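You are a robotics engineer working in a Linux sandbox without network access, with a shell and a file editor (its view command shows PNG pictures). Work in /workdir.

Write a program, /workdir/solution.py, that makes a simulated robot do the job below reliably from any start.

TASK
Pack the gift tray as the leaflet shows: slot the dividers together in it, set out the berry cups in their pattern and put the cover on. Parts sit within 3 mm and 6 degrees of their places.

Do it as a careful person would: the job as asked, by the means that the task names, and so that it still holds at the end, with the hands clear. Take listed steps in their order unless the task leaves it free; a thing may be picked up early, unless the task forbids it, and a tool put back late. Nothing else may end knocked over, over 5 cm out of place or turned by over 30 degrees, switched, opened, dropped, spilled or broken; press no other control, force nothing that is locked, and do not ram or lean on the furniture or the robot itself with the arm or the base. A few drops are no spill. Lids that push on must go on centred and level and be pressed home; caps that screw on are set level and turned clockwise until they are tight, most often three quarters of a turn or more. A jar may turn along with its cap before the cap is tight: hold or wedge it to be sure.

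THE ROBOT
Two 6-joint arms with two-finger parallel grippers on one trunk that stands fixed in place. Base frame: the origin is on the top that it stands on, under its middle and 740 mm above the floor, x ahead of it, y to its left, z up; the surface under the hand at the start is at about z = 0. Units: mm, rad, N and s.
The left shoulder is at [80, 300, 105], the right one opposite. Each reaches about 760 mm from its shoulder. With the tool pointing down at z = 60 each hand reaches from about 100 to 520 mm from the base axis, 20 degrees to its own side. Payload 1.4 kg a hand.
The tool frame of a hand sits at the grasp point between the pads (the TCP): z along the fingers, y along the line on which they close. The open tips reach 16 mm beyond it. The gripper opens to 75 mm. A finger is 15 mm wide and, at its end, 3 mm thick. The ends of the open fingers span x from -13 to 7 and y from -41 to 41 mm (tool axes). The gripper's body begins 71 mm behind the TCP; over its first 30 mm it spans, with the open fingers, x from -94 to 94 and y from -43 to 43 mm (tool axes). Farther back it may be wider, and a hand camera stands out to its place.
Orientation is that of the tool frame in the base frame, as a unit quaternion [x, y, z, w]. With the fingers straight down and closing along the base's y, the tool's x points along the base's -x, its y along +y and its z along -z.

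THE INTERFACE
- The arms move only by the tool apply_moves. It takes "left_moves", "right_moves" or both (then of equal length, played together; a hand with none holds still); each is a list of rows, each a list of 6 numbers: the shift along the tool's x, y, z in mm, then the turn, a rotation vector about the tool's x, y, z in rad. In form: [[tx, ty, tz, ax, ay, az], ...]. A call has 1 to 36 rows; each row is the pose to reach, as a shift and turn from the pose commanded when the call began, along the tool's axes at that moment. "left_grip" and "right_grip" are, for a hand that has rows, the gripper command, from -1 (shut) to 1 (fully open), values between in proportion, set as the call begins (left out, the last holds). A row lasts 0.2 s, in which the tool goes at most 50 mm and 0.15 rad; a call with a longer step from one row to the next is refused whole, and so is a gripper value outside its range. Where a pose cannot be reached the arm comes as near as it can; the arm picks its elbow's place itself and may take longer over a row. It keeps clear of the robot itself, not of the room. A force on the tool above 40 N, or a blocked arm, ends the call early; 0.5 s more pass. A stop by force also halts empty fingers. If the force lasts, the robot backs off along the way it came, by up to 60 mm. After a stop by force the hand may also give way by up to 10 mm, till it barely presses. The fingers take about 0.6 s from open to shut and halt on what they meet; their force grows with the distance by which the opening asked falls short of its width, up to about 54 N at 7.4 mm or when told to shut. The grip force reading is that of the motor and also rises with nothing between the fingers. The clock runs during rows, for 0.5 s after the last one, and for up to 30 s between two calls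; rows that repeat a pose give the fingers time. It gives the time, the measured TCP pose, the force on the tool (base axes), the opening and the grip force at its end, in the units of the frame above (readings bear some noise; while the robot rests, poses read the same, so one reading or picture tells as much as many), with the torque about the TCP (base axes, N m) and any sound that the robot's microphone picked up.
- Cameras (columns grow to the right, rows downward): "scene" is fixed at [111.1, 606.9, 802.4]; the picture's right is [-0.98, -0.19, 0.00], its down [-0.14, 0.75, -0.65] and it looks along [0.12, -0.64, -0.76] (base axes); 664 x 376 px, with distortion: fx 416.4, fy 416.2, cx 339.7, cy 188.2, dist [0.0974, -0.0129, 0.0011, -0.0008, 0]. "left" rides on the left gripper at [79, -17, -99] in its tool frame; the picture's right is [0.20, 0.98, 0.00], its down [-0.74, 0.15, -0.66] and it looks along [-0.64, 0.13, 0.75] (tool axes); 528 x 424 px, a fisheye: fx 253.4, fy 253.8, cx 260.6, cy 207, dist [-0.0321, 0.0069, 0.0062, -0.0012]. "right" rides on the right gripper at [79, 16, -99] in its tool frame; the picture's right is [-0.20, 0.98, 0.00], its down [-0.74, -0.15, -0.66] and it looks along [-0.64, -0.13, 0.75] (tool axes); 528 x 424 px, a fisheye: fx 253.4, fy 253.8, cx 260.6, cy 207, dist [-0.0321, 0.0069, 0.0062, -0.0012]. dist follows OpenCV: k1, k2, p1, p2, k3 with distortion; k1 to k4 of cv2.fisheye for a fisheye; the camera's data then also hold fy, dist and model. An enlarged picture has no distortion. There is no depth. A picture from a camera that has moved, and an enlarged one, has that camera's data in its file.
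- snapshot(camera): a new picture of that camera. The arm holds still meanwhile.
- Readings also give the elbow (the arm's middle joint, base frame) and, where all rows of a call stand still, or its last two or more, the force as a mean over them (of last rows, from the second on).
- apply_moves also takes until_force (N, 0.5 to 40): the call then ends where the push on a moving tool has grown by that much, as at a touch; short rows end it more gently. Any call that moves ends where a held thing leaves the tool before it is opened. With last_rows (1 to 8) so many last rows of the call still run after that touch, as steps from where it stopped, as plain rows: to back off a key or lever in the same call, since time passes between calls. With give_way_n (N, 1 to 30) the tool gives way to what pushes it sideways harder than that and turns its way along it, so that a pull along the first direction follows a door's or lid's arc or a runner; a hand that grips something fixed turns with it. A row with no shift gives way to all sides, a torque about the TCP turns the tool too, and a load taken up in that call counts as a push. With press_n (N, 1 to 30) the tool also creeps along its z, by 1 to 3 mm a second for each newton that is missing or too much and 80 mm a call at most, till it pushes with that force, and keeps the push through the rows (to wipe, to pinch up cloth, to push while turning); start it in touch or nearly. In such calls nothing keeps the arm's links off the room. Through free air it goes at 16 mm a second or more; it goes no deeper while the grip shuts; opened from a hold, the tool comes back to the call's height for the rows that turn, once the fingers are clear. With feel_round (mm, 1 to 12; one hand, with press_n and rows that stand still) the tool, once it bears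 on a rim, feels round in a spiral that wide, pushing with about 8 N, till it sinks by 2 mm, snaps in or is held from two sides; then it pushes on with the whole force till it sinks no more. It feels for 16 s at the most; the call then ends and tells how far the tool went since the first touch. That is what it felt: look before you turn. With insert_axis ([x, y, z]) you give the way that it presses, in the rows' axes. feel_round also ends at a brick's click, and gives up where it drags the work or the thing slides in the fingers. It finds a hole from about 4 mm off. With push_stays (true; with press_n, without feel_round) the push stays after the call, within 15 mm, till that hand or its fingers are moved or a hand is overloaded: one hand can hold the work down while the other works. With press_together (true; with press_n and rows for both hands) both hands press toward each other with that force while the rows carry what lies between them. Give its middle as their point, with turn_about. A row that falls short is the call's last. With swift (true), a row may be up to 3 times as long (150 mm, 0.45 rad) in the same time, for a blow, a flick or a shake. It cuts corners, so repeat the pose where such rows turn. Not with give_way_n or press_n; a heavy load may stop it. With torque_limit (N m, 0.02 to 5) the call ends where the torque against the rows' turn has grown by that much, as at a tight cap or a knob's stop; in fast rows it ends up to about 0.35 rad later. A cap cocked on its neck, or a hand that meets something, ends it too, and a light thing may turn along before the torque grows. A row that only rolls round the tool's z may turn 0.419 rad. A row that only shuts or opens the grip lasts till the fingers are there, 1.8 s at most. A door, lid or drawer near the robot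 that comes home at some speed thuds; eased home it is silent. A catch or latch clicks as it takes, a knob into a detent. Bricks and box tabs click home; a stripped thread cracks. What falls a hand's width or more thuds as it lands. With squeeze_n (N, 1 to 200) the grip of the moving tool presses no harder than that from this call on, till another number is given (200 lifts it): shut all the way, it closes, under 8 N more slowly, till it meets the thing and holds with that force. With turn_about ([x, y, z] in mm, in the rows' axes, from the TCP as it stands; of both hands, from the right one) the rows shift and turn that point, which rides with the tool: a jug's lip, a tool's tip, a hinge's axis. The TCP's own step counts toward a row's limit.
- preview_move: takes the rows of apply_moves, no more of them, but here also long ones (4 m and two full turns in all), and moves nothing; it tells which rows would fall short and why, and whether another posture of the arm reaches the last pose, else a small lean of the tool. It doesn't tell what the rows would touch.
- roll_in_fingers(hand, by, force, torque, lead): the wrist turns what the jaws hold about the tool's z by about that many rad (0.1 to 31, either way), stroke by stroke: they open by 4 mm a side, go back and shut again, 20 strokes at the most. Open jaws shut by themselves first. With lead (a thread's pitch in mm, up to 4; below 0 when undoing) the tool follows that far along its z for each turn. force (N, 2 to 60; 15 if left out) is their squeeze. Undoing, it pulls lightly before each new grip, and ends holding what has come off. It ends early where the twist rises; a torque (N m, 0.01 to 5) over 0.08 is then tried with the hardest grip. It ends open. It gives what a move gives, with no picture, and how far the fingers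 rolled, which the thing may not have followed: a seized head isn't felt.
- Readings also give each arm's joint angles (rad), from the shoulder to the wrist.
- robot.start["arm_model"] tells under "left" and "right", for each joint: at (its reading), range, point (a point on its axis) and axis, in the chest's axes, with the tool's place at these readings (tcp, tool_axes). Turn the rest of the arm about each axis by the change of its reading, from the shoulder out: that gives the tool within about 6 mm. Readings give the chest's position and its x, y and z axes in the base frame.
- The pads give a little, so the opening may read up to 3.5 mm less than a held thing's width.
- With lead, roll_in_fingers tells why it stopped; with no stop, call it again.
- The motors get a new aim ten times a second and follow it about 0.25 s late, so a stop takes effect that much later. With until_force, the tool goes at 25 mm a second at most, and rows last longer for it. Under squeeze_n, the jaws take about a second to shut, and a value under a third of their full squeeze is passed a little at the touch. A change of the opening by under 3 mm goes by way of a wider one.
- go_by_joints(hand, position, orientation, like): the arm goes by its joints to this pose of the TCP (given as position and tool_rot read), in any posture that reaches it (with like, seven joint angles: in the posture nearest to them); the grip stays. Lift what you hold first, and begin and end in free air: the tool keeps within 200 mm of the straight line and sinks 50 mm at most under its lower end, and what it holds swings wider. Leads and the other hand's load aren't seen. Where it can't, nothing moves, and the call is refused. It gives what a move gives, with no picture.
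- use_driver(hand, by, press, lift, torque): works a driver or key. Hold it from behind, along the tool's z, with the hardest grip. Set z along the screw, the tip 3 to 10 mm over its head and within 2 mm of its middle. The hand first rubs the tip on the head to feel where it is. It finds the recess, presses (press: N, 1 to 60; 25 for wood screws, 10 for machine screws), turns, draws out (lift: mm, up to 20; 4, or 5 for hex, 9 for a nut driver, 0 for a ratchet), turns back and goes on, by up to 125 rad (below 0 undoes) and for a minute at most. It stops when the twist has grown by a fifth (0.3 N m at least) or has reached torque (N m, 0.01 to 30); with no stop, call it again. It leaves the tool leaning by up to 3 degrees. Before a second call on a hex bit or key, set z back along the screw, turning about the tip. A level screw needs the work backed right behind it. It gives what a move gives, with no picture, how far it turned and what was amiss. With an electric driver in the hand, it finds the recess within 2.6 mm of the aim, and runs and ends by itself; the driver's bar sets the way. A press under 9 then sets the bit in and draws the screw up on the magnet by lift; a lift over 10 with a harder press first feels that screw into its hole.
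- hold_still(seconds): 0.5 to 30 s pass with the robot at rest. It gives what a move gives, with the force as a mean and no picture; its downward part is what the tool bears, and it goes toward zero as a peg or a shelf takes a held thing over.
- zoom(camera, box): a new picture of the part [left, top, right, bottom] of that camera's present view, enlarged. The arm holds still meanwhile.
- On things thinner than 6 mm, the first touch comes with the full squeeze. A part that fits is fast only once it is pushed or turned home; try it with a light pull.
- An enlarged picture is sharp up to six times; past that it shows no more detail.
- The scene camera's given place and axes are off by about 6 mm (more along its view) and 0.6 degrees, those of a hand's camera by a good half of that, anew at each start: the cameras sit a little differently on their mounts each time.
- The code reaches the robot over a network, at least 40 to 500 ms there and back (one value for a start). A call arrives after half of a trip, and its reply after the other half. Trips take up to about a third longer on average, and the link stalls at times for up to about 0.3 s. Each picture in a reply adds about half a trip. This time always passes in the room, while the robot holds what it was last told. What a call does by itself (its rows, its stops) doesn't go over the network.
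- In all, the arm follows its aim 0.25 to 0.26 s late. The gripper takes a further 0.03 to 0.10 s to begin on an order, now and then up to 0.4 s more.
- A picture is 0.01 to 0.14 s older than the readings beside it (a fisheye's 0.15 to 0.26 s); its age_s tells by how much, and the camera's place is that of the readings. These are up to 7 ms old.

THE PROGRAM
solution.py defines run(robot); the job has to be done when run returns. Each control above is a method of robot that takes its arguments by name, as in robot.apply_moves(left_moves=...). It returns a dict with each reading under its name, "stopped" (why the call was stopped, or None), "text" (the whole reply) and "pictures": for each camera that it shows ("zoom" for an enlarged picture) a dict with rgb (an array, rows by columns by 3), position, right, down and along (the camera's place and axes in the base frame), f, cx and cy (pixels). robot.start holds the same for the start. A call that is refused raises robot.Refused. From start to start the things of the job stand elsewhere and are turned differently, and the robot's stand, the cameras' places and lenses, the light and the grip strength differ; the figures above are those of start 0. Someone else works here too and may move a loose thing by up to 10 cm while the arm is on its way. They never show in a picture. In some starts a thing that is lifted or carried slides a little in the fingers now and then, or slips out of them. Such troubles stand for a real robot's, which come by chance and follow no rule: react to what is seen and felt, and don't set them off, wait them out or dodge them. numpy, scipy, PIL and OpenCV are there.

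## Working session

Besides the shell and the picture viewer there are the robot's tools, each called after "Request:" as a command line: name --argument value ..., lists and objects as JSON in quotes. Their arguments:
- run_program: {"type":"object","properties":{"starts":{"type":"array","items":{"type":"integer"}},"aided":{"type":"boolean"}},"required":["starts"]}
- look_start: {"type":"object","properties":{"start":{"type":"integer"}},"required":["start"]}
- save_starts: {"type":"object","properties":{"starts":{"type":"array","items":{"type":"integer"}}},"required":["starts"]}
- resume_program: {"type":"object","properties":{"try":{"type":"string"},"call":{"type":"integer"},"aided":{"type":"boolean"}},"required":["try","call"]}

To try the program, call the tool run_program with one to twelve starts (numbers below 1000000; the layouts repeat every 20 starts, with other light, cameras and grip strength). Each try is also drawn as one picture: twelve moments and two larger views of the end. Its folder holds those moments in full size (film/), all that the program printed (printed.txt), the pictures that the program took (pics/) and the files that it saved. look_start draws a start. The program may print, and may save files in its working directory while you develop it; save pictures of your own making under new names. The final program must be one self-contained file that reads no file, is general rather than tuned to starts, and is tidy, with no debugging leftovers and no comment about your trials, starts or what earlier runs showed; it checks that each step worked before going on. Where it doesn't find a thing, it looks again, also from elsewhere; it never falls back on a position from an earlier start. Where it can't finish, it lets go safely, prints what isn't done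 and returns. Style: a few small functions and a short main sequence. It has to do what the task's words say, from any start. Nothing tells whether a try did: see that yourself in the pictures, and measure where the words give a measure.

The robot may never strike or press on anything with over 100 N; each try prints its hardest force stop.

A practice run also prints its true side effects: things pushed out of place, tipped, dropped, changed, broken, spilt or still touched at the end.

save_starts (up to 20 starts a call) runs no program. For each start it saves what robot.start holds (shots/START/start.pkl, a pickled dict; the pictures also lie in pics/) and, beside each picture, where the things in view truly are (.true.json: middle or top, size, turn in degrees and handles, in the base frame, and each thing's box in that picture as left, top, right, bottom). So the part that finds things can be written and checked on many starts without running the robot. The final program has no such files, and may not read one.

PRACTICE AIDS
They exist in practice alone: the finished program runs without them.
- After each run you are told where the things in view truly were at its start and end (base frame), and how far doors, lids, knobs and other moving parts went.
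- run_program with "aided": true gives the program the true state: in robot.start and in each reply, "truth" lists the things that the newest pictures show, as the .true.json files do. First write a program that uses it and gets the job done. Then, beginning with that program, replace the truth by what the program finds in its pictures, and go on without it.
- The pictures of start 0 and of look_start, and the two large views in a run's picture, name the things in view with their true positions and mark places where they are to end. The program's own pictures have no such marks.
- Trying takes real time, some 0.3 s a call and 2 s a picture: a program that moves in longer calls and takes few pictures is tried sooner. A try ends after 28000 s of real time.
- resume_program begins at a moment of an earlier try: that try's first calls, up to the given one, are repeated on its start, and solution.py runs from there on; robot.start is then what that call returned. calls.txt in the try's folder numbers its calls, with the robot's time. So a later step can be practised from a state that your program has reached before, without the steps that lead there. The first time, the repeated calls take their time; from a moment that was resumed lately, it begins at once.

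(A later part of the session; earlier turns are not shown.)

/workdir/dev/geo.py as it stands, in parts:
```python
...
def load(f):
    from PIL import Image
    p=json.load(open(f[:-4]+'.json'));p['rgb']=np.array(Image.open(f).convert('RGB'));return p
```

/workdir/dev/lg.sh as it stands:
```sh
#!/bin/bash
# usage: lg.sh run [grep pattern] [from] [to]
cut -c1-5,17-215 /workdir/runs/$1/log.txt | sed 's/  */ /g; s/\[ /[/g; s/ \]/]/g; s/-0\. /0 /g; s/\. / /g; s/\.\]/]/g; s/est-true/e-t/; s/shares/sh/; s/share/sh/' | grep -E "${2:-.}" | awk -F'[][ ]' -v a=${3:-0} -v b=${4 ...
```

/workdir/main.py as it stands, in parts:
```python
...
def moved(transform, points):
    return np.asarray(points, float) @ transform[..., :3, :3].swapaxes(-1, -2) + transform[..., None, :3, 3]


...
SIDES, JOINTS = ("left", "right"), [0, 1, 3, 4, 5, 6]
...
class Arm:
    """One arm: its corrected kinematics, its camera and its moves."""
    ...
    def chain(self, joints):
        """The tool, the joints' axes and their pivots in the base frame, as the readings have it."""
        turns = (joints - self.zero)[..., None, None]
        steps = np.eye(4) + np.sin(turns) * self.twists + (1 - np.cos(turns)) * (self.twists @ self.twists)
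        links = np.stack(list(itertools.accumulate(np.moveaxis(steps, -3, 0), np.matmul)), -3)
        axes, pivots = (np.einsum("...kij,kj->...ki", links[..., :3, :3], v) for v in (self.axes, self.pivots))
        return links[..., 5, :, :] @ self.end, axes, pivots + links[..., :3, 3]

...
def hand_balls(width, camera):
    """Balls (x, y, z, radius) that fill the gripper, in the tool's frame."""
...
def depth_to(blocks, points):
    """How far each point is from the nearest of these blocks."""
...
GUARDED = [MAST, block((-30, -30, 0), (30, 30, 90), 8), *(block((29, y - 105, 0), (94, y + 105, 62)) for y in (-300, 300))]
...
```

Request:
run_program --starts '[48,52,54,58,68,78,63,70,73,77]' --aided true

```text
start 48: the program ran to its end; ended at 691 s after 371 calls; force stops 0; side effects: none; picture: runs/025_start48/film.png
truly, at the start (base frame, mm): divider strip middle [165.0, 385.0, 26.0], turned -90.0 degrees; divider strip middle [210.0, 385.0, 26.0], turned -90.0 degrees; divider strip middle [380.0, 130.0, 26.0], turned -90.0 degrees; divider strip middle [425.0, 130.0, 26.0], turned -90.0 degrees; berry cup middle [344.0, -303.0, 19.0], turned -144.0 degrees; berry cup middle [74.0, -142.0, 25.0], turned -16.0 degrees; berry cup middle [513.0, -131.0, 19.0], turned -91.0 degrees; berry cup middle [347.0, -153.0, 37.0], turned 18.0 degrees; berry cup middle [88.0, 68.0, 25.0], turned 35.0 degrees; berry cup middle [136.0, -288.0, 19.0], turned 6.0 degrees; berry cup middle [210.0, -287.0, 25.0], turned -160.0 degrees; berry cup middle [369.0, -8.0, 37.0], turned 140.0 degrees; berry cup middle [419.0, -214.0, 37.0], turned 20.0 degrees; gift cover middle [327.0, 477.0, 56.0], turned -179.0 degrees; gift tray leaflet middle [573.0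, 160.0, 133.0], turned -91.0 degrees; gift tray parts board middle [290.0, 130.0, 12.0], turned -90.0 degrees
truly, at the end (base frame, mm): divider strip middle [268.0, 130.0, 31.0], turned 90.0 degrees; divider strip middle [211.0, 130.0, 31.0], turned -90.0 degrees; divider strip middle [240.0, 159.0, 31.0], turned 0.0 degrees; divider strip middle [240.0, 101.0, 31.0], turned -180.0 degrees; berry cup middle [344.0, -303.0, 19.0], turned -144.0 degrees; berry cup middle [239.0, 188.0, 42.0], turned 179.0 degrees; berry cup middle [513.0, -131.0, 19.0], turned -91.0 degrees; berry cup middle [183.0, 129.0, 42.0], turned 32.0 degrees; berry cup middle [240.0, 129.0, 42.0], turned 20.0 degrees; berry cup middle [138.0, -288.0, 19.0], turned 5.0 degrees; berry cup middle [297.0, -186.0, 37.0], turned 80.0 degrees; berry cup middle [297.0, 130.0, 42.0], turned -131.0 degrees; berry cup middle [419.0, -214.0, 37.0], turned 20.0 degrees; gift cover middle [327.0, 477.0, 56.0], turned -179.0 degrees; gift tray middle [240.0, 130.0, 29.0], turned -90.0 degrees; gift tray parts board middle [290.0, 130.0, 12.0], turned -90.0 degrees
Not done: berry cups, cover (the white cup is not in its place).

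start 52: the program ran to its end; ended at 1230 s after 583 calls; force stops 0; side effects: none; picture: runs/025_start52/film.png
truly, at the start (base frame, mm): divider strip middle [215.0, 335.0, 26.0], turned -90.0 degrees; divider strip middle [260.0, 335.0, 26.0], turned -90.0 degrees; divider strip middle [430.0, 80.0, 26.0], turned -90.0 degrees; divider strip middle [475.0, 80.0, 26.0], turned -90.0 degrees; berry cup middle [462.0, -253.0, 37.0], turned -111.0 degrees; berry cup middle [317.0, -336.0, 25.0], turned -51.0 degrees; berry cup middle [153.0, -250.0, 25.0], turned -29.0 degrees; berry cup middle [152.0, -141.0, 25.0], turned -43.0 degrees; berry cup middle [123.0, 225.0, 19.0], turned 86.0 degrees; berry cup middle [147.0, -64.0, 25.0], turned 119.0 degrees; berry cup middle [431.0, -108.0, 37.0], turned 68.0 degrees; berry cup middle [143.0, 76.0, 25.0], turned 33.0 degrees; berry cup middle [442.0, -320.0, 25.0], turned -179.0 degrees; gift cover middle [400.0, 335.0, 56.0], turned -90.0 degrees; gift tray parts board middle [340.0, 80.0, 12.0], turned -90.0 degrees; gift tray middle [290.0, 80.0, 29.0], turned -90.0 degrees
truly, at the end (base frame, mm): divider strip middle [262.0, 80.0, 31.0], turned 90.0 degrees; divider strip middle [319.0, 81.0, 31.0], turned 90.0 degrees; divider strip middle [290.0, 109.0, 31.0], turned 0.0 degrees; divider strip middle [291.0, 52.0, 31.0], turned 0.0 degrees; berry cup middle [347.0, 138.0, 42.0], turned -92.0 degrees; berry cup middle [290.0, 25.0, 42.0], turned 144.0 degrees; berry cup middle [233.0, 23.0, 42.0], turned -59.0 degrees; berry cup middle [233.0, 79.0, 42.0], turned 107.0 degrees; berry cup middle [290.0, 81.0, 42.0], turned 60.0 degrees; berry cup middle [346.0, 80.0,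 42.0], turned 61.0 degrees; berry cup middle [347.0, 25.0, 42.0], turned 84.0 degrees; berry cup middle [289.0, 137.0, 42.0], turned -88.0 degrees; berry cup middle [232.0, 137.0, 42.0], turned -120.0 degrees; gift cover middle [291.0, 79.0, 61.0], turned -180.0 degrees; gift tray middle [290.0, 80.0, 29.0], turned -90.0 degrees; gift tray parts board middle [340.0, 80.0, 12.0], turned -90.0 degrees

start 54: the program ran to its end; ended at 856 s after 463 calls; force stops 0; side effects: none; picture: runs/025_start54/film.png
truly, at the start (base frame, mm): divider strip middle [215.0, 435.0, 26.0], turned -90.0 degrees; divider strip middle [260.0, 435.0, 26.0], turned -90.0 degrees; divider strip middle [430.0, 180.0, 26.0], turned -90.0 degrees; divider strip middle [475.0, 180.0, 26.0], turned -90.0 degrees; berry cup middle [307.0, -96.0, 37.0], turned 28.0 degrees; berry cup middle [307.0, 32.0, 37.0], turned -59.0 degrees; berry cup middle [127.0, -137.0, 25.0], turned 2.0 degrees; berry cup middle [323.0, 326.0, 37.0], turned -137.0 degrees; berry cup middle [361.0, -212.0, 25.0], turned 135.0 degrees; berry cup middle [455.0, -57.0, 37.0], turned 42.0 degrees; berry cup middle [431.0, -220.0, 21.0], turned 11.0 degrees; gift cover middle [435.0, 533.0, 54.0], turned 162.0 degrees; gift tray parts board middle [340.0, 180.0, 12.0], turned -90.0 degrees; gift tray middle [290.0, 180.0, 29.0], turned -90.0 degrees; gift tray leaflet middle [615.0, 180.0, 133.0], turned -90.0 degrees
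truly, at the end (base frame, mm): divider strip middle [261.0, 180.0, 31.0], turned 90.0 degrees; divider strip middle [318.0, 180.0, 31.0], turned 90.0 degrees; divider strip middle [290.0, 208.0, 31.0], turned -180.0 degrees; divider strip middle [290.0, 151.0, 31.0], turned -180.0 degrees; berry cup middle [232.0, 238.0, 42.0], turned 110.0 degrees; berry cup middle [291.0, 236.0, 42.0], turned 121.0 degrees; berry cup middle [347.0, 238.0, 42.0], turned -59.0 degrees; berry cup middle [233.0, 180.0, 42.0], turned 18.0 degrees; berry cup middle [290.0, 181.0, 42.0], turned 178.0 degrees; berry cup middle [290.0, 124.0, 42.0], turned 106.0 degrees; berry cup middle [347.0, 123.0, 42.0], turned 57.0 degrees; berry cup middle [347.0, 180.0, 42.0], turned -81.0 degrees; berry cup middle [234.0, 124.0, 42.0], turned -162.0 degrees; gift cover middle [291.0, 179.0, 61.0], turned -180.0 degrees; gift tray middle [290.0, 180.0, 29.0], turned -90.0 degrees; gift tray parts board middle [340.0, 180.0, 12.0], turned -90.0 degrees

start 58: the program ran to its end; ended at 1009 s after 572 calls; force stops 0; side effects: none; picture: runs/025_start58/film.png
truly, at the start (base frame, mm): divider strip middle [215.0, 435.0, 26.0], turned -90.0 degrees; divider strip middle [260.0, 435.0, 26.0], turned -90.0 degrees; divider strip middle [430.0, 180.0, 26.0], turned -90.0 degrees; divider strip middle [475.0, 180.0, 26.0], turned -90.0 degrees; berry cup middle [247.0, -223.0, 25.0], turned -170.0 degrees; berry cup middle [153.0, -88.0, 25.0], turned -38.0 degrees; berry cup middle [115.0, -182.0, 19.0], turned 101.0 degrees; berry cup middle [451.0, -29.0, 37.0], turned 134.0 degrees; berry cup middle [411.0, -113.0, 37.0], turned 172.0 degrees; berry cup middle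 [420.0, 42.0, 37.0], turned 33.0 degrees; berry cup middle [375.0, -243.0, 19.0], turned 39.0 degrees; berry cup middle [478.0, -161.0, 37.0], turned 161.0 degrees; berry cup middle [324.0, 3.0, 37.0], turned 60.0 degrees; gift cover middle [379.0, 526.0, 56.0], turned 92.0 degrees; gift tray parts board middle [340.0, 180.0, 12.0], turned -90.0 degrees; gift tray middle [290.0, 180.0, 29.0], turned -90.0 degrees
truly, at the end (base frame, mm): divider strip middle [319.0, 181.0, 31.0], turned 90.0 degrees; divider strip middle [262.0, 181.0, 31.0], turned 90.0 degrees; divider strip middle [290.0, 209.0, 31.0], turned 180.0 degrees; divider strip middle [290.0, 152.0, 31.0], turned 180.0 degrees; berry cup middle [347.0, 125.0, 42.0], turned -5.0 degrees; berry cup middle [291.0, 239.0, 42.0], turned -82.0 degrees; berry cup middle [234.0, 238.0, 42.0], turned -14.0 degrees; berry cup middle [233.0, 182.0, 42.0], turned 44.0 degrees; berry cup middle [290.0, 182.0, 42.0], turned -38.0 degrees; berry cup middle [347.0, 182.0, 42.0], turned 18.0 degrees; berry cup middle [232.0, 125.0, 42.0], turned 12.0 degrees; berry cup middle [290.0, 124.0, 42.0], turned 131.0 degrees; berry cup middle [347.0, 239.0, 42.0], turned 60.0 degrees; gift cover middle [291.0, 180.0, 61.0], turned 0.0 degrees; gift tray middle [290.0, 181.0, 29.0], turned -90.0 degrees; gift tray parts board middle [340.0, 180.0, 12.0], turned -90.0 degrees

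start 68: the program ran to its end; ended at 1043 s after 610 calls; force stops 0; side effects: none; picture: runs/025_start68/film.png
truly, at the start (base frame, mm): divider strip middle [165.0, 385.0, 26.0], turned -90.0 degrees; divider strip middle [210.0, 385.0, 26.0], turned -90.0 degrees; divider strip middle [380.0, 130.0, 26.0], turned -90.0 degrees; divider strip middle [425.0, 130.0, 26.0], turned -90.0 degrees; berry cup middle [344.0, -303.0, 19.0], turned -144.0 degrees; berry cup middle [74.0, -142.0, 25.0], turned -16.0 degrees; berry cup middle [513.0, -131.0, 19.0], turned -91.0 degrees; berry cup middle [347.0, -153.0, 37.0], turned 18.0 degrees; berry cup middle [88.0, 68.0, 25.0], turned 35.0 degrees; berry cup middle [136.0, -288.0, 19.0], turned 6.0 degrees; berry cup middle [210.0, -287.0, 25.0], turned -160.0 degrees; berry cup middle [369.0, -8.0, 37.0], turned 140.0 degrees; berry cup middle [419.0, -214.0, 37.0], turned 20.0 degrees; gift cover middle [327.0, 477.0, 56.0], turned -179.0 degrees; gift tray leaflet middle [573.0, 160.0, 133.0], turned -91.0 degrees; gift tray parts board middle [290.0, 130.0, 12.0], turned -90.0 degrees
truly, at the end (base frame, mm): divider strip middle [269.0, 131.0, 31.0], turned 90.0 degrees; divider strip middle [212.0, 130.0, 31.0], turned -90.0 degrees; divider strip middle [240.0, 159.0, 31.0], turned 0.0 degrees; berry cup middle [297.0, 74.0, 42.0], turned -155.0 degrees; berry cup middle [297.0, 131.0, 42.0], turned 29.0 degrees; berry cup middle [297.0, 188.0, 42.0], turned -121.0 degrees; berry cup middle [184.0, 132.0, 42.0], turned 63.0 degrees; berry cup middle [243.0, 131.0, 42.0], turned -68.0 degrees; berry cup middle [241.0, 75.0, 42.0], turned 118.0 degrees; berry cup middle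 [183.0, 74.0, 42.0], turned -160.0 degrees; berry cup middle [241.0, 187.0, 42.0], turned -130.0 degrees; berry cup middle [183.0, 188.0, 42.0], turned 141.0 degrees; gift cover middle [241.0, 131.0, 61.0], turned 90.0 degrees; gift tray middle [240.0, 130.0, 29.0], turned -90.0 degrees; gift tray parts board middle [290.0, 130.0, 12.0], turned -90.0 degrees; truffle middle [250.0, 838.0, 8.0], turned 126.0 degrees

start 78: the program ran to its end; ended at 1168 s after 539 calls; force stops 0; side effects: none; picture: runs/025_start78/film.png
truly, at the start (base frame, mm): divider strip middle [215.0, 435.0, 26.0], turned -90.0 degrees; divider strip middle [260.0, 435.0, 26.0], turned -90.0 degrees; divider strip middle [430.0, 180.0, 26.0], turned -90.0 degrees; divider strip middle [475.0, 180.0, 26.0], turned -90.0 degrees; berry cup middle [247.0, -223.0, 25.0], turned -170.0 degrees; berry cup middle [153.0, -88.0, 25.0], turned -38.0 degrees; berry cup middle [115.0, -182.0, 19.0], turned 101.0 degrees; berry cup middle [451.0, -29.0, 37.0], turned 134.0 degrees; berry cup middle [411.0, -113.0, 37.0], turned 172.0 degrees; berry cup middle [420.0, 42.0, 37.0], turned 33.0 degrees; berry cup middle [375.0, -243.0, 19.0], turned 39.0 degrees; berry cup middle [478.0, -161.0, 37.0], turned 161.0 degrees; berry cup middle [324.0, 3.0, 37.0], turned 60.0 degrees; gift cover middle [379.0, 526.0, 56.0], turned 92.0 degrees; gift tray parts board middle [340.0, 180.0, 12.0], turned -90.0 degrees; gift tray middle [290.0, 180.0, 29.0], turned -90.0 degrees
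truly, at the end (base frame, mm): divider strip middle [319.0, 180.0, 31.0], turned 90.0 degrees; divider strip middle [262.0, 180.0, 31.0], turned 90.0 degrees; divider strip middle [290.0, 208.0, 31.0], turned -180.0 degrees; divider strip middle [290.0, 152.0, 31.0], turned -180.0 degrees; berry cup middle [232.0, 123.0, 42.0], turned -124.0 degrees; berry cup middle [290.0, 237.0, 42.0], turned -83.0 degrees; berry cup middle [232.0, 239.0, 42.0], turned 18.0 degrees; berry cup middle [234.0, 181.0, 42.0], turned 134.0 degrees; berry cup middle [290.0, 182.0, 42.0], turned -38.0 degrees; berry cup middle [347.0, 179.0, 42.0], turned 25.0 degrees; berry cup middle [348.0, 124.0, 42.0], turned 28.0 degrees; berry cup middle [290.0, 125.0, 42.0], turned 71.0 degrees; berry cup middle [347.0, 238.0, 42.0], turned 151.0 degrees; gift cover middle [291.0, 181.0, 61.0], turned 0.0 degrees; gift tray middle [290.0, 180.0, 29.0], turned -90.0 degrees; gift tray parts board middle [340.0, 180.0, 12.0], turned -90.0 degrees

start 63: the program ran to its end; ended at 775 s after 453 calls; force stops 0; side effects: none; picture: runs/025_start63/film.png
truly, at the start (base frame, mm): divider strip middle [215.0, 35.0, 26.0], turned -90.0 degrees; divider strip middle [260.0, 35.0, 26.0], turned -90.0 degrees; divider strip middle [430.0, -220.0, 26.0], turned -90.0 degrees; divider strip middle [475.0, -220.0, 26.0], turned -90.0 degrees; berry cup middle [305.0, -513.0, 37.0], turned -11.0 degrees; berry cup middle [479.0, -398.0, 37.0], turned -110.0 degrees; berry cup middle [337.0, -581.0, 37.0], turned 120.0 degrees; berry cup middle [145.0, -512.0, 25.0], turned -71.0 degrees; berry cup middle [130.0, -181.0, 25.0], turned -157.0 degrees; berry cup middle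 [186.0, -608.0, 25.0], turned -57.0 degrees; berry cup middle [456.0, -643.0, 19.0], turned 138.0 degrees; berry cup middle [313.0, -420.0, 37.0], turned -134.0 degrees; berry cup middle [229.0, -503.0, 37.0], turned 24.0 degrees; gift cover middle [382.0, 131.0, 56.0], turned -3.0 degrees; truffle middle [300.0, 488.0, 8.0], turned 126.0 degrees; truffle middle [200.0, 483.0, 8.0], turned 36.0 degrees
truly, at the end (base frame, mm): divider strip middle [318.0, -220.0, 31.0], turned -90.0 degrees; divider strip middle [261.0, -220.0, 31.0], turned -90.0 degrees; divider strip middle [290.0, -191.0, 31.0], turned 0.0 degrees; divider strip middle [290.0, -248.0, 31.0], turned 0.0 degrees; berry cup middle [234.0, -162.0, 42.0], turned 170.0 degrees; berry cup middle [233.0, -219.0, 42.0], turned -155.0 degrees; berry cup middle [348.0, -277.0, 42.0], turned 120.0 degrees; berry cup middle [290.0, -163.0, 42.0], turned -100.0 degrees; berry cup middle [290.0, -219.0, 42.0], turned -37.0 degrees; berry cup middle [290.0, -277.0, 42.0], turned -12.0 degrees; berry cup middle [234.0, -277.0, 42.0], turned 148.0 degrees; berry cup middle [346.0, -220.0, 42.0], turned -150.0 degrees; berry cup middle [346.0, -163.0, 42.0], turned 114.0 degrees; gift cover middle [290.0, -220.0, 61.0], turned 0.0 degrees; gift tray middle [289.0, -220.0, 29.0], turned -90.0 degrees; gift tray parts board middle [340.0, -220.0, 12.0], turned -90.0 degrees

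start 70: the program ran to its end; ended at 991 s after 500 calls; force stops 0; side effects: none; picture: runs/025_start70/film.png
truly, at the start (base frame, mm): divider strip middle [215.0, 235.0, 26.0], turned -90.0 degrees; divider strip middle [260.0, 235.0, 26.0], turned -90.0 degrees; divider strip middle [430.0, -20.0, 26.0], turned -90.0 degrees; divider strip middle [475.0, -20.0, 26.0], turned -90.0 degrees; berry cup middle [156.0, -385.0, 25.0], turned 121.0 degrees; berry cup middle [445.0, -225.0, 37.0], turned 153.0 degrees; berry cup middle [147.0, -162.0, 25.0], turned -79.0 degrees; berry cup middle [349.0, -332.0, 37.0], turned -26.0 degrees; berry cup middle [181.0, -268.0, 37.0], turned 98.0 degrees; berry cup middle [348.0, -209.0, 37.0], turned -99.0 degrees; berry cup middle [457.0, -371.0, 37.0], turned 18.0 degrees; berry cup middle [137.0, 34.0, 25.0], turned 127.0 degrees; berry cup middle [316.0, -451.0, 19.0], turned -40.0 degrees; gift cover middle [432.0, 302.0, 54.0], turned -91.0 degrees; gift tray parts board middle [340.0, -20.0, 12.0], turned -90.0 degrees; gift tray middle [290.0, -20.0, 29.0], turned -90.0 degrees
truly, at the end (base frame, mm): divider strip middle [263.0, -20.0, 31.0], turned -90.0 degrees; divider strip middle [320.0, -20.0, 31.0], turned -90.0 degrees; divider strip middle [291.0, 8.0, 31.0], turned -179.0 degrees; berry cup middle [234.0, 36.0, 42.0], turned -119.0 degrees; berry cup middle [292.0, -77.0, 42.0], turned 169.0 degrees; berry cup middle [349.0, 37.0, 42.0], turned -50.0 degrees; berry cup middle [233.0, -21.0, 42.0], turned 164.0 degrees; berry cup middle [291.0, -19.0, 42.0], turned -96.0 degrees; berry cup middle [347.0, -20.0, 42.0], turned -68.0 degrees; berry cup middle [235.0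, -77.0, 42.0], turned 63.0 degrees; berry cup middle [291.0, 36.0, 42.0], turned 23.0 degrees; berry cup middle [349.0, -75.0, 42.0], turned 14.0 degrees; gift cover middle [292.0, -21.0, 61.0], turned -179.0 degrees

start 73: the program ran to its end; ended at 1105 s after 591 calls; force stops 0; side effects: none; picture: runs/025_start73/film.png
truly, at the start (base frame, mm): divider strip middle [215.0, 335.0, 26.0], turned -90.0 degrees; divider strip middle [260.0, 335.0, 26.0], turned -90.0 degrees; divider strip middle [430.0, 80.0, 26.0], turned -90.0 degrees; divider strip middle [475.0, 80.0, 26.0], turned -90.0 degrees; berry cup middle [119.0, -77.0, 19.0], turned 54.0 degrees; berry cup middle [445.0, -315.0, 25.0], turned -101.0 degrees; berry cup middle [148.0, 14.0, 25.0], turned 99.0 degrees; berry cup middle [297.0, -158.0, 37.0], turned 146.0 degrees; berry cup middle [150.0, 169.0, 25.0], turned -37.0 degrees; berry cup middle [443.0, -250.0, 37.0], turned -11.0 degrees; berry cup middle [287.0, -246.0, 37.0], turned -52.0 degrees; berry cup middle [410.0, -58.0, 37.0], turned 158.0 degrees; berry cup middle [471.0, -122.0, 37.0], turned 166.0 degrees; gift cover middle [396.0, 290.0, 56.0], turned 89.0 degrees; gift tray parts board middle [340.0, 80.0, 12.0], turned -90.0 degrees; gift tray middle [290.0, 80.0, 29.0], turned -90.0 degrees
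truly, at the end (base frame, mm): divider strip middle [262.0, 81.0, 31.0], turned 90.0 degrees; divider strip middle [319.0, 81.0, 31.0], turned 90.0 degrees; divider strip middle [290.0, 109.0, 31.0], turned 0.0 degrees; divider strip middle [290.0, 52.0, 31.0], turned 180.0 degrees; berry cup middle [233.0, 24.0, 42.0], turned 3.0 degrees; berry cup middle [290.0, 23.0, 42.0], turned 4.0 degrees; berry cup middle [349.0, 137.0, 42.0], turned -51.0 degrees; berry cup middle [291.0, 139.0, 42.0], turned 161.0 degrees; berry cup middle [291.0, 82.0, 42.0], turned -66.0 degrees; berry cup middle [234.0, 81.0, 42.0], turned -12.0 degrees; berry cup middle [234.0, 138.0, 42.0], turned 8.0 degrees; berry cup middle [347.0, 81.0, 42.0], turned 156.0 degrees; berry cup middle [347.0, 24.0, 42.0], turned -165.0 degrees; gift cover middle [291.0, 80.0, 61.0], turned 90.0 degrees; truffle middle [200.0, 783.0, 8.0], turned 36.0 degrees; gift tray middle [290.0, 81.0, 29.0], turned -90.0 degrees

start 77: the program ran to its end; ended at 774 s after 453 calls; force stops 0; side effects: none; picture: runs/025_start77/film.png
truly, at the start (base frame, mm): divider strip middle [215.0, 435.0, 26.0], turned -90.0 degrees; divider strip middle [260.0, 435.0, 26.0], turned -90.0 degrees; divider strip middle [430.0, 180.0, 26.0], turned -90.0 degrees; divider strip middle [475.0, 180.0, 26.0], turned -90.0 degrees; berry cup middle [149.0, 120.0, 25.0], turned 166.0 degrees; berry cup middle [404.0, -48.0, 37.0], turned 66.0 degrees; berry cup middle [157.0, -174.0, 25.0], turned 102.0 degrees; berry cup middle [310.0, -237.0, 19.0], turned 172.0 degrees; berry cup middle [472.0, -119.0, 37.0], turned 144.0 degrees; berry cup middle [317.0, -83.0, 37.0], turned -147.0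 degrees; berry cup middle [469.0, -6.0, 37.0], turned -81.0 degrees; berry cup middle [157.0, -36.0, 25.0], turned -121.0 degrees; berry cup middle [263.0, 4.0, 37.0], turned -98.0 degrees; gift cover middle [392.0, 505.0, 56.0], turned -165.0 degrees; gift tray parts board middle [340.0, 180.0, 12.0], turned -90.0 degrees; gift tray middle [290.0, 180.0, 29.0], turned -90.0 degrees
truly, at the end (base frame, mm): divider strip middle [260.0, 181.0, 31.0], turned 90.0 degrees; divider strip middle [317.0, 181.0, 31.0], turned 90.0 degrees; divider strip middle [289.0, 210.0, 31.0], turned -180.0 degrees; divider strip middle [288.0, 153.0, 31.0], turned -180.0 degrees; berry cup middle [346.0, 238.0, 42.0], turned -134.0 degrees; berry cup middle [232.0, 180.0, 42.0], turned 66.0 degrees; berry cup middle [233.0, 123.0, 42.0], turned -139.0 degrees; berry cup middle [289.0, 124.0, 42.0], turned -41.0 degrees; berry cup middle [289.0, 182.0, 42.0], turned -66.0 degrees; berry cup middle [347.0, 182.0, 42.0], turned 26.0 degrees; berry cup middle [345.0, 126.0, 42.0], turned -81.0 degrees; berry cup middle [289.0, 239.0, 42.0], turned 104.0 degrees; berry cup middle [232.0, 239.0, 42.0], turned 8.0 degrees; gift cover middle [289.0, 180.0, 61.0], turned -180.0 degrees; gift tray middle [289.0, 181.0, 29.0], turned -90.0 degrees; gift tray parts board middle [340.0, 180.0, 12.0], turned -90.0 degrees
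```

```bash
cd /workdir; cp -r src /tmp/src_025; dev/lg.sh 025_start48 'PICK|FAILED|!!' 230 | cut -c1-200 | head -50; dev/lg.sh 025_start68 'PICK|FAILED|!!|DONE' 150 | cut -c1-150
```

```text
[232 PICK white cup [-106 -394 24 72 80 -60] 270 goals cost 104 right OTHERGRIP tilt 24
[242 !! apply_moves None ["right hand out of reach, approached as far as the arm can: row 1 (row 1: the arm would meet the robot's body; short by 4.0 mm and 0.0 rad)"]
[244 FAILED the hand does not get to the white cup
[244 PICK white cup [-106 -394 24 86 -63 56] 270 goals cost 116 right OTHERGRIP tilt 33
[247 FAILED something is in the way of the white cup
[247 PICK white cup [-108 -393 24 90 -58 60] 270 goals cost 134 right OTHERGRIP tilt 24
[257 !! apply_moves None ["right hand out of reach, approached as far as the arm can: row 1 (row 1: the arm would meet the robot's body; short by 5.0 mm and 0.017 rad)"]
[259 FAILED the hand does not get to the white cup
[259 PICK white cup [-105 -394 24 85 -63 56] 270 goals cost 113 right OTHERGRIP tilt 33
[270 !! apply_moves None ["right hand out of reach, approached as far as the arm can: row 1 (row 1: the arm would meet the robot's body; short by 4.0 mm and 0.0 rad)"]
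[272 FAILED the hand does not get to the white cup
[272 PICK white cup [-104 -392 24 85 -63 55] 270 goals cost 136 right OTHERGRIP tilt 24
[280 !! apply_moves None ["right hand out of reach, approached as far as the arm can: row 2 (row 2: the arm would meet the robot's body; short by 8.0 mm and 0.017 rad)"]
[282 FAILED the hand does not get to the white cup
[282 PICK white cup [-103 -392 24 84 -64 54] 270 goals cost 152 right OTHERGRIP tilt 18
[290 !! apply_moves None ["right hand out of reach, approached as far as the arm can: row 1 (row 1: the arm would meet the robot's body; short by 4.0 mm and 0.017 rad)"]
[292 !! apply_moves None ["right hand out of reach, approached as far as the arm can: row 1 (row 1: the arm would meet the robot's body; short by 4.0 mm and 0.017 rad)"]
[294 FAILED the hand does not get to the white cup
[294 PICK white cup [-104 -394 24 85 -63 55] 270 goals cost 160 right OTHERGRIP tilt 31
[305 !! apply_moves None ["right hand out of reach, approached as far as the arm can: row 1 (row 1: the arm would meet the robot's body; short by 5.0 mm and 0.0 rad)"]
[307 FAILED the hand does not get to the white cup
[307 PICK white cup [-106 -392 24 89 -60 59] 270 goals cost 166 right OTHERGRIP tilt 24
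[314 !! apply_moves None ["right hand out of reach, approached as far as the arm can: row 1 (row 1: the arm would meet the robot's body; short by 5.0 mm and 0.017 rad)"]
[316 !! apply_moves None ["right hand out of reach, approached as far as the arm can: row 2 (row 2: the arm would meet the robot's body; short by 7.0 mm and 0.017 rad)"]
[318 FAILED the hand does not get to the white cup
[318 PICK pink cup [-30 -418 0 0 0 -0] 168 goals cost 163 right tilt 0
[337 PICK white cup [-104 -394 24 85 -63 55] 258 goals cost 181 right OTHERGRIP tilt 18
[346 !! apply_moves None ["right hand out of reach, approached as far as the arm can: row 2 (row 2: the arm would meet the robot's body; short by 3.0 mm and 0.0 rad)"]
[348 !! apply_moves None ["right hand out of reach, approached as far as the arm can: row 2 (row 2: the arm would meet the robot's body; short by 9.0 mm and 0.017 rad)"]
[350 FAILED the hand does not get to the white cup
[350 PICK white cup [-104 -394 24 85 -63 55] 254 goals cost 185 right OTHERGRIP tilt 24
[357 !! apply_moves None ["right hand out of reach, approached as far as the arm can: row 1 (row 1: the arm would meet the robot's body; short by 4.0 mm and 0.017 rad)"]
[359 !! apply_moves None ["right hand out of reach, approached as far as the arm can: row 2 (row 2: the arm would meet the robot's body; short by 5.0 mm and 0.0 rad)"]
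[361 FAILED the hand does not get to the white cup
[361 PICK white cup [-103 -394 24 85 -63 55] 256 goals cost 186 right OTHERGRIP tilt 31
[368 !! apply_moves None ["right hand out of reach, approached as far as the arm can: row 2 (row 2: the arm would meet the robot's body; short by 6.0 mm and 0.0 rad)"]
[370 FAILED the hand does not get to the white cup
[370 FAILED the white cup is not in its place
[151 DONE dark cup [0 0] 0.57
[151 PICK white cup [130 -138 12 0 0 0] 24 goals cost 11 left tilt 10
[171 PICK white cup [-2 59 17 0 0 -45] 24 goals cost 22 left tilt 0
[190 DONE white cup [0 57] 0.28
[190 PICK white cup [-166 -273 0 0 0 0] 24 goals cost 12 left tilt 20
[216 DONE white cup [57 0] 0.39
[216 PICK white cup [108 -284 12 0 0 -0] 24 goals cost 12 right tilt 10
[243 DONE white cup [-57 0] 0.76
[243 PICK white cup [-107 -394 24 74 78 -62] 274 goals cost 103 right OTHERGRIP tilt 18
[251 !! apply_moves None ["right hand out of reach, approached as far as the arm can: row 1 (row 1: the arm would meet the robot's body; short by 6.0 
[253 !! apply_moves None ["right hand out of reach, approached as far as the arm can: row 2 (row 2: the arm would meet the robot's body; short by 13.0
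[255 FAILED the hand does not get to the white cup
[255 PICK white cup [-106 -393 24 85 -63 56] 274 goals cost 109 right OTHERGRIP tilt 31
[264 !! apply_moves None ["right hand out of reach, approached as far as the arm can: row 1 (row 1: the arm would meet the robot's body; short by 3.0 
[278 PICK white cup [3 -253 36 98 -59 82] 840 goals cost 55 right tilt 40
[304 PICK white cup [-28 -182 12 0 0 0] 24 goals cost 9 left tilt 10
[327 DONE white cup [0 -57] 0.65
[327 PICK pink cup [248 -260 24 3 100 -3] 262 goals cost 93 right tilt 17
[331 FAILED something has been moved
[337 PICK pink cup [249 -260 24 2 100 -1] 264 goals cost 94 right tilt 18
[362 PICK pink cup [92 -251 36 -54 89 45] 840 goals cost 55 left tilt 40
[385 PICK pink cup [-31 -178 12 0 0 -0] 24 goals cost 9 left tilt 10
[405 DONE pink cup [57 57] 0.69
[405 PICK pink cup [180 -344 12 0 0 0] 24 goals cost 17 right tilt 20
[430 PICK pink cup [-53 67 17 0 0 45] 24 goals cost 13 left tilt 0
[434 FAILED something has been moved
[434 PICK pink cup [-59 55 17 0 0 -15] 24 goals cost 21 left tilt 0
[453 DONE pink cup [-57 57] 0.49
[453 PICK pink cup [105 -409 24 79 75 -66] 840 goals cost 64 right tilt 40
[476 PICK pink cup [-29 -182 12 0 0 0] 24 goals cost 10 left tilt 10
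[497 DONE pink cup [57 -57] 0.73
[497 PICK pink cup [-45 -411 15 15 77 -19] 840 goals cost 50 right tilt 18
[501 FAILED something has been moved
[507 PICK pink cup [-31 -419 0 0 0 -0] 24 goals cost 10 right tilt 10
[528 DONE pink cup [-57 -57] 0.24
[533 PICK dark cup [1 3 17 0 0 -45] 24 goals cost 21 left tilt 10
[554 DONE dark cup [0 0] 1.00
[554 DONE white cup [0 57] 0.30
[554 DONE white cup [57 0] 0.22
[554 PICK white cup [-57 3 17 0 0 -45] 24 goals cost 21 right tilt 20
[576 DONE white cup [-57 0] 0.31
[576 DONE white cup [0 -57] 0.80
[576 DONE pink cup [57 57] 0.31
[576 DONE pink cup [-57 57] 0.37
[576 DONE pink cup [57 -57] 0.68
[576 DONE pink cup [-57 -57] 0.35
[581 PICK cover [86 347 13 0 0 2] 4 goals cost 7 left tilt 15
[605 DONE cover [0 0] 0.63
```

```bash
cd /workdir/dev; cat > t56.py <<'E'
# where did the guard stop the arm in real runs?
from view import *
import types,re
def blocked(run):
    D=pickle.load(open('/workdir/runs/'+run+'/log.pkl','rb'));txt=open('/workdir/runs/'+run+'/log.txt').read()
    ns={int(m[1]):(m[2],int(m[3]),float(m[4])) for m in re.finditer(r"\[ *(\d+) .*?(left|right) hand out of reach.*?\(row (\d+): the arm would meet the robot's body; short by ([\d.]+)",txt)}
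    st=pickle.load(open('/workdir/shots/1/start.pkl','rb'));out=[]
    for e in D['log']:
        if e['kind']=='call' and e['n'] in ns:
            side,row,short=ns[e['n']];r=e['r']
            out.append((e['n'],side,np.array(r[side+'_joint angles'])[JOINTS],r[side+'_width'],short,len(e['kw'][side+'_moves']),row))
    return out
st=pickle.load(open('/workdir/shots/1/start.pkl','rb'));ARM={s:Arm(types.SimpleNamespace(start=st),s,np.eye(4)) for s in SIDES}
def parts(arm,q,w):
    tool,_,piv=arm.chain(q);b=hand_balls(w,arm.lens[:3,3]);P=moved(tool,b[:,:3]);up=np.linspace(piv[1],piv[2],6)
    d={'box':depth_to(GUARDED[2:],P)-b[:,3],'sh':norm(P-up[0],axis=1)-48-b[:,3],'up':np.min([norm(P-c,axis=1) for c in up[1:3]],0)-39-b[:,3]}
    return d,P,b,tool
if __name__=='__main__':
  for run in sys.argv[1:]:
    for n,side,q,w,short,rows,row in blocked(run):
        d,P,b,tool=parts(ARM[side],q,w)
        print(run[4:],n,'w%.0f short %.0f'%(w,short),q.round(2),tool[:3,3].round(),*['%s %.0f %s@%s'%(k,v.min(),b[v.argmin(),:3].round().astype(int).tolist(),P[v.argmin()].round().astype(int).tolist()) for k,v in d.items() if k!='up' or v.min()<20])
E
python t56.py 025_start48 025_start68 025_start58 025_start78 025_start52| cut -c1-250
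```

```text
start48 242 w47 short 4 [ 0.82 -0.09  2.45  1.26  1.66 -0.98] [ 154. -276.   37.] box 21 [-54, 33, -54]@[120, -212, 79] sh 9 [0, 33, -52]@[136, -261, 95]
start48 257 w47 short 5 [ 0.82 -0.08  2.44  1.26  1.67 -0.98] [ 154. -277.   39.] box 22 [-54, 33, -54]@[121, -212, 80] sh 9 [0, 33, -52]@[136, -262, 96]
start48 270 w46 short 4 [ 0.82 -0.01  2.44  1.32  1.81 -0.96] [ 163. -299.   52.] box 17 [-87, 33, -68]@[117, -196, 75] sh 12 [-28, 33, -52]@[134, -252, 91]
start48 280 w46 short 8 [ 0.68 -0.14  2.44  1.32  1.72 -1.08] [ 161. -300.   52.] box 34 [-87, 33, -68]@[125, -199, 93] sh 10 [-28, 33, -52]@[137, -259, 99]
start48 290 w47 short 4 [ 0.65 -0.21  2.4   1.34  1.58 -1.12] [ 156. -278.   54.] box 32 [-17, 26, 0]@[129, -266, 60] sh 9 [2, 30, -33]@[138, -277, 95]
start48 292 w47 short 4 [ 0.65 -0.21  2.42  1.31  1.58 -1.12] [ 157. -277.   48.] box 33 [-17, 26, 0]@[129, -265, 54] sh 10 [0, 34, -52]@[141, -270, 108]
start48 305 w47 short 5 [ 1.02 -0.04  2.41  1.34  1.82 -0.78] [ 158. -274.   61.] box 18 [-87, 33, -68]@[103, -174, 78] sh 9 [0, 33, -52]@[130, -252, 111]
start48 314 w47 short 5 [ 0.68 -0.16  2.44  1.32  1.73 -1.1 ] [ 163. -300.   52.] box 34 [-87, 33, -68]@[124, -200, 94] sh 10 [-28, 33, -52]@[137, -259, 100]
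start48 316 w46 short 7 [ 0.69 -0.15  2.45  1.32  1.73 -1.1 ] [ 162. -300.   50.] box 32 [-87, 33, -68]@[123, -200, 92] sh 9 [-28, 33, -52]@[136, -260, 98]
start48 346 w46 short 3 [ 0.65 -0.22  2.41  1.33  1.58 -1.13] [ 156. -277.   53.] box 32 [-17, 25, 0]@[129, -265, 58] sh 9 [0, 33, -52]@[141, -271, 112]
start48 348 w46 short 9 [ 0.66 -0.21  2.42  1.31  1.58 -1.13] [ 157. -277.   48.] box 33 [-17, 26, 0]@[129, -265, 54] sh 9 [0, 33, -52]@[141, -270, 107]
start48 357 w46 short 4 [ 0.68 -0.15  2.44  1.32  1.73 -1.09] [ 162. -300.   51.] box 34 [-87, 33, -68]@[125, -200, 93] sh 10 [-28, 33, -52]@[137, -259, 99]
start48 359 w46 short 5 [ 0.68 -0.13  2.45  1.31  1.73 -1.09] [ 161. -301.   49.] box 31 [-87, 33, -68]@[124, -200, 90] sh 9 [-28, 33, -52]@[136, -259, 96]
start48 368 w46 short 6 [ 0.98  0.    2.43  1.28  1.8  -0.75] [ 158. -274.   47.] box 15 [-54, 33, -54]@[118, -205, 71] sh 11 [0, 33, -52]@[131, -250, 98]
start68 251 w46 short 6 [ 0.67 -0.22  2.41  1.33  1.58 -1.11] [ 156. -276.   54.] box 32 [-17, 25, 0]@[129, -264, 59] sh 9 [2, 30, -33]@[138, -276, 95]
start68 253 w46 short 13 [ 0.67 -0.21  2.43  1.3   1.58 -1.11] [ 156. -275.   47.] box 32 [-17, 25, 0]@[129, -264, 53] sh 9 [0, 33, -52]@[140, -269, 107]
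start68 264 w46 short 3 [ 0.96  0.02  2.44  1.25  1.79 -0.74] [ 156. -276.   41.] box 14 [-54, 33, -54]@[118, -206, 65] sh 11 [0, 33, -52]@[130, -251, 92]
start58 315 w58 short 11 [ 0.86 -0.44  2.37  1.26  1.53  0.75] [ 107. -189.   78.] box 10 [4, -30, 14]@[105, -220, 63] sh 16 [2, -36, -33]@[111, -225, 111]
start58 318 w58 short 9 [ 0.85 -0.44  2.37  1.25  1.53  0.75] [ 108. -189.   76.] box 11 [4, -30, 14]@[106, -220, 62] sh 16 [2, -36, -33]@[112, -225, 109]
start58 320 w58 short 12 [ 0.86 -0.44  2.37  1.25  1.53  0.75] [ 108. -189.   76.] box 11 [4, -30, 14]@[106, -220, 62] sh 16 [2, -36, -33]@[112, -225, 109]
start58 326 w58 short 8 [ 0.68 -0.14  2.3   1.32  1.36  0.58] [ 109. -186.   74.] box 6 [4, -30, 14]@[102, -217, 63] sh 26 [2, -36, -33]@[122, -221, 106]
start58 329 w58 short 9 [ 0.68 -0.14  2.3   1.32  1.36  0.58] [ 109. -186.   73.] box 7 [4, -30, 14]@[102, -217, 62] sh 26 [2, -36, -33]@[122, -221, 105]
start58 331 w58 short 12 [ 0.68 -0.14  2.3   1.32  1.36  0.58] [ 109. -186.   73.] box 7 [4, -30, 14]@[102, -217, 62] sh 26 [2, -36, -33]@[122, -221, 105]
start58 337 w58 short 12 [ 0.85 -0.44  2.37  1.25  1.53  0.78] [ 109. -188.   76.] box 11 [4, -30, 14]@[106, -219, 62] sh 17 [2, -36, -33]@[111, -224, 109]
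start58 340 w58 short 9 [ 0.85 -0.44  2.37  1.25  1.53  0.78] [ 109. -187.   75.] box 11 [4, -30, 14]@[107, -218, 61] sh 18 [0, -39, -52]@[115, -225, 127]
start58 342 w58 short 9 [ 0.85 -0.44  2.37  1.24  1.53  0.78] [ 110. -186.   75.] box 12 [4, -30, 14]@[107, -217, 60] sh 19 [0, -39, -52]@[116, -225, 126]
start58 348 w58 short 9 [ 0.68 -0.14  2.3   1.32  1.37  0.58] [ 109. -187.   74.] box 6 [4, -30, 14]@[102, -218, 63] sh 26 [2, -36, -33]@[122, -221, 106]
start58 351 w58 short 10 [ 0.68 -0.14  2.3   1.32  1.36  0.58] [ 109. -187.   74.] box 6 [4, -30, 14]@[102, -218, 62] sh 26 [2, -36, -33]@[122, -221, 106]
start58 353 w58 short 12 [ 0.68 -0.14  2.3   1.32  1.36  0.58] [ 109. -186.   73.] box 6 [4, -30, 14]@[102, -217, 62] sh 26 [2, -36, -33]@[122, -221, 105]
start58 359 w58 short 12 [ 0.86 -0.44  2.37  1.26  1.54  0.78] [ 109. -188.   77.] box 11 [4, -30, 14]@[106, -219, 63] sh 17 [2, -36, -33]@[111, -224, 110]
start58 362 w58 short 8 [ 0.86 -0.44  2.37  1.25  1.54  0.78] [ 109. -188.   75.] box 11 [4, -30, 14]@[107, -218, 61] sh 18 [0, -39, -52]@[115, -226, 128]
start58 364 w58 short 9 [ 0.86 -0.44  2.37  1.24  1.54  0.78] [ 110. -187.   75.] box 12 [4, -30, 14]@[107, -217, 60] sh 18 [0, -39, -52]@[115, -225, 127]
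start78 324 w58 short 12 [ 0.86 -0.44  2.37  1.26  1.54  0.8 ] [ 107. -188.   77.] box 9 [4, -30, 14]@[104, -219, 63] sh 16 [2, -36, -33]@[109, -223, 110]
start78 327 w58 short 11 [ 0.86 -0.44  2.37  1.25  1.54  0.8 ] [ 108. -188.   76.] box 10 [4, -30, 14]@[105, -218, 62] sh 17 [2, -36, -33]@[110, -223, 109]
start78 329 w58 short 11 [ 0.86 -0.44  2.37  1.25  1.54  0.8 ] [ 108. -187.   76.] box 10 [4, -30, 14]@[105, -218, 62] sh 17 [2, -36, -33]@[110, -223, 109]
start78 335 w58 short 8 [ 0.68 -0.14  2.3   1.32  1.36  0.58] [ 109. -186.   74.] box 7 [4, -30, 14]@[102, -217, 63] sh 26 [2, -36, -33]@[122, -221, 106]
start78 338 w58 short 9 [ 0.68 -0.14  2.3   1.32  1.36  0.58] [ 110. -186.   73.] box 7 [4, -30, 14]@[102, -217, 62] sh 27 [2, -36, -33]@[123, -221, 105]
start78 340 w58 short 12 [ 0.68 -0.14  2.3   1.32  1.36  0.58] [ 110. -186.   73.] box 7 [4, -30, 14]@[103, -217, 62] sh 27 [2, -36, -33]@[123, -220, 105]
start78 346 w58 short 11 [ 0.86 -0.43  2.37  1.25  1.54  0.76] [ 109. -188.   75.] box 11 [4, -30, 14]@[107, -219, 61] sh 18 [2, -36, -33]@[112, -223, 108]
start78 349 w58 short 9 [ 0.86 -0.43  2.38  1.24  1.54  0.76] [ 109. -187.   74.] box 12 [4, -30, 14]@[107, -218, 60] sh 18 [0, -39, -52]@[116, -225, 126]
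start78 351 w58 short 7 [ 0.86 -0.43  2.38  1.23  1.54  0.76] [ 110. -187.   72.] box 12 [4, -30, 14]@[108, -217, 58] sh 18 [0, -39, -52]@[116, -225, 124]
start78 357 w58 short 7 [ 0.68 -0.13  2.29  1.32  1.37  0.57] [ 111. -187.   73.] box 9 [4, -30, 14]@[104, -218, 62] sh 27 [2, -36, -33]@[124, -221, 105]
start78 360 w58 short 9 [ 0.68 -0.13  2.29  1.31  1.37  0.57] [ 112. -186.   73.] box 9 [4, -30, 14]@[105, -217, 61] sh 28 [2, -36, -33]@[125, -220, 105]
start78 362 w58 short 11 [ 0.68 -0.13  2.29  1.31  1.37  0.57] [ 112. -185.   72.] box 10 [4, -30, 14]@[106, -216, 61] sh 29 [2, -36, -33]@[125, -219, 104]
start78 368 w58 short 10 [ 0.85 -0.44  2.38  1.25  1.54  0.78] [ 109. -189.   74.] box 11 [4, -30, 14]@[107, -220, 60] sh 16 [0, -39, -52]@[115, -227, 127]
start78 371 w58 short 10 [ 0.85 -0.44  2.38  1.25  1.54  0.78] [ 109. -189.   74.] box 11 [4, -30, 14]@[106, -220, 60] sh 16 [0, -39, -52]@[114, -227, 127]
start78 373 w58 short 11 [ 0.85 -0.44  2.38  1.25  1.54  0.78] [ 109. -189.   74.] box 11 [4, -30, 14]@[106, -219, 60] sh 16 [0, -39, -52]@[114, -227, 127]
start52 159 w58 short 7 [1.36 0.82 0.94 1.1  1.46 1.22] [109. 219.  71.] box 6 [4, 31, 14]@[100, 251, 66] sh 378 [-5, -40, -86]@[124, 156, 140]
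start52 162 w58 short 12 [1.36 0.82 0.95 1.08 1.46 1.23] [110. 220.  69.] box 6 [4, 31, 14]@[101, 252, 65] sh 378 [-5, -40, -86]@[124, 156, 138]
start52 164 w58 short 14 [1.36 0.82 0.95 1.08 1.46 1.23] [110. 220.  69.] box 6 [4, 31, 14]@[101, 253, 65] sh 378 [-5, -40, -86]@[125, 157, 138]
start52 172 w58 short 4 [ 0.63 -0.15  2.32  1.36  1.47  0.83] [111. 202.  70.] box 2 [4, 30, 14]@[97, 233, 64] sh 14 [2, 36, -33]@[115, 232, 109]
start52 175 w58 short 11 [ 0.63 -0.15  2.32  1.36  1.47  0.82] [111. 202.  70.] box 2 [4, 30, 14]@[96, 233, 64] sh 14 [2, 36, -33]@[115, 232, 109]
start52 177 w58 short 12 [ 0.62 -0.15  2.32  1.36  1.47  0.82] [111. 202.  70.] box 2 [4, 30, 14]@[97, 233, 64] sh 14 [2, 36, -33]@[115, 232, 108]
start52 185 w58 short 6 [1.36 0.82 0.92 1.11 1.45 1.2 ] [109. 217.  72.] box 6 [4, 31, 14]@[99, 250, 68] sh 377 [-5, -40, -86]@[125, 155, 142]
start52 188 w58 short 11 [1.36 0.82 0.93 1.1  1.46 1.21] [108. 219.  70.] box 4 [4, 31, 14]@[99, 252, 66] sh 378 [-5, -40, -86]@[124, 156, 139]
start52 190 w58 short 13 [1.36 0.82 0.93 1.09 1.46 1.21] [109. 220.  70.] box 5 [4, 31, 14]@[99, 253, 66] sh 379 [-5, -40, -86]@[124, 157, 139]
start52 196 w58 short 4 [1.26 1.02 0.66 1.3  1.12 1.15] [111. 220.  67.] box 5 [4, 31, 14]@[99, 252, 65] sh 385 [-5, -40, -86]@[151, 160, 129]
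start52 199 w58 short 5 [1.27 1.   0.76 1.21 1.13 1.21] [107. 223.  53.] box 1 [4, 31, 14]@[97, 255, 51] sh 386 [-5, -40, -86]@[145, 162, 116]
start52 201 w58 short 17 [1.27 1.   0.76 1.21 1.13 1.21] [107. 223.  53.] box 1 [4, 31, 14]@[97, 255, 51] sh 386 [-5, -40, -86]@[145, 162, 116]
```

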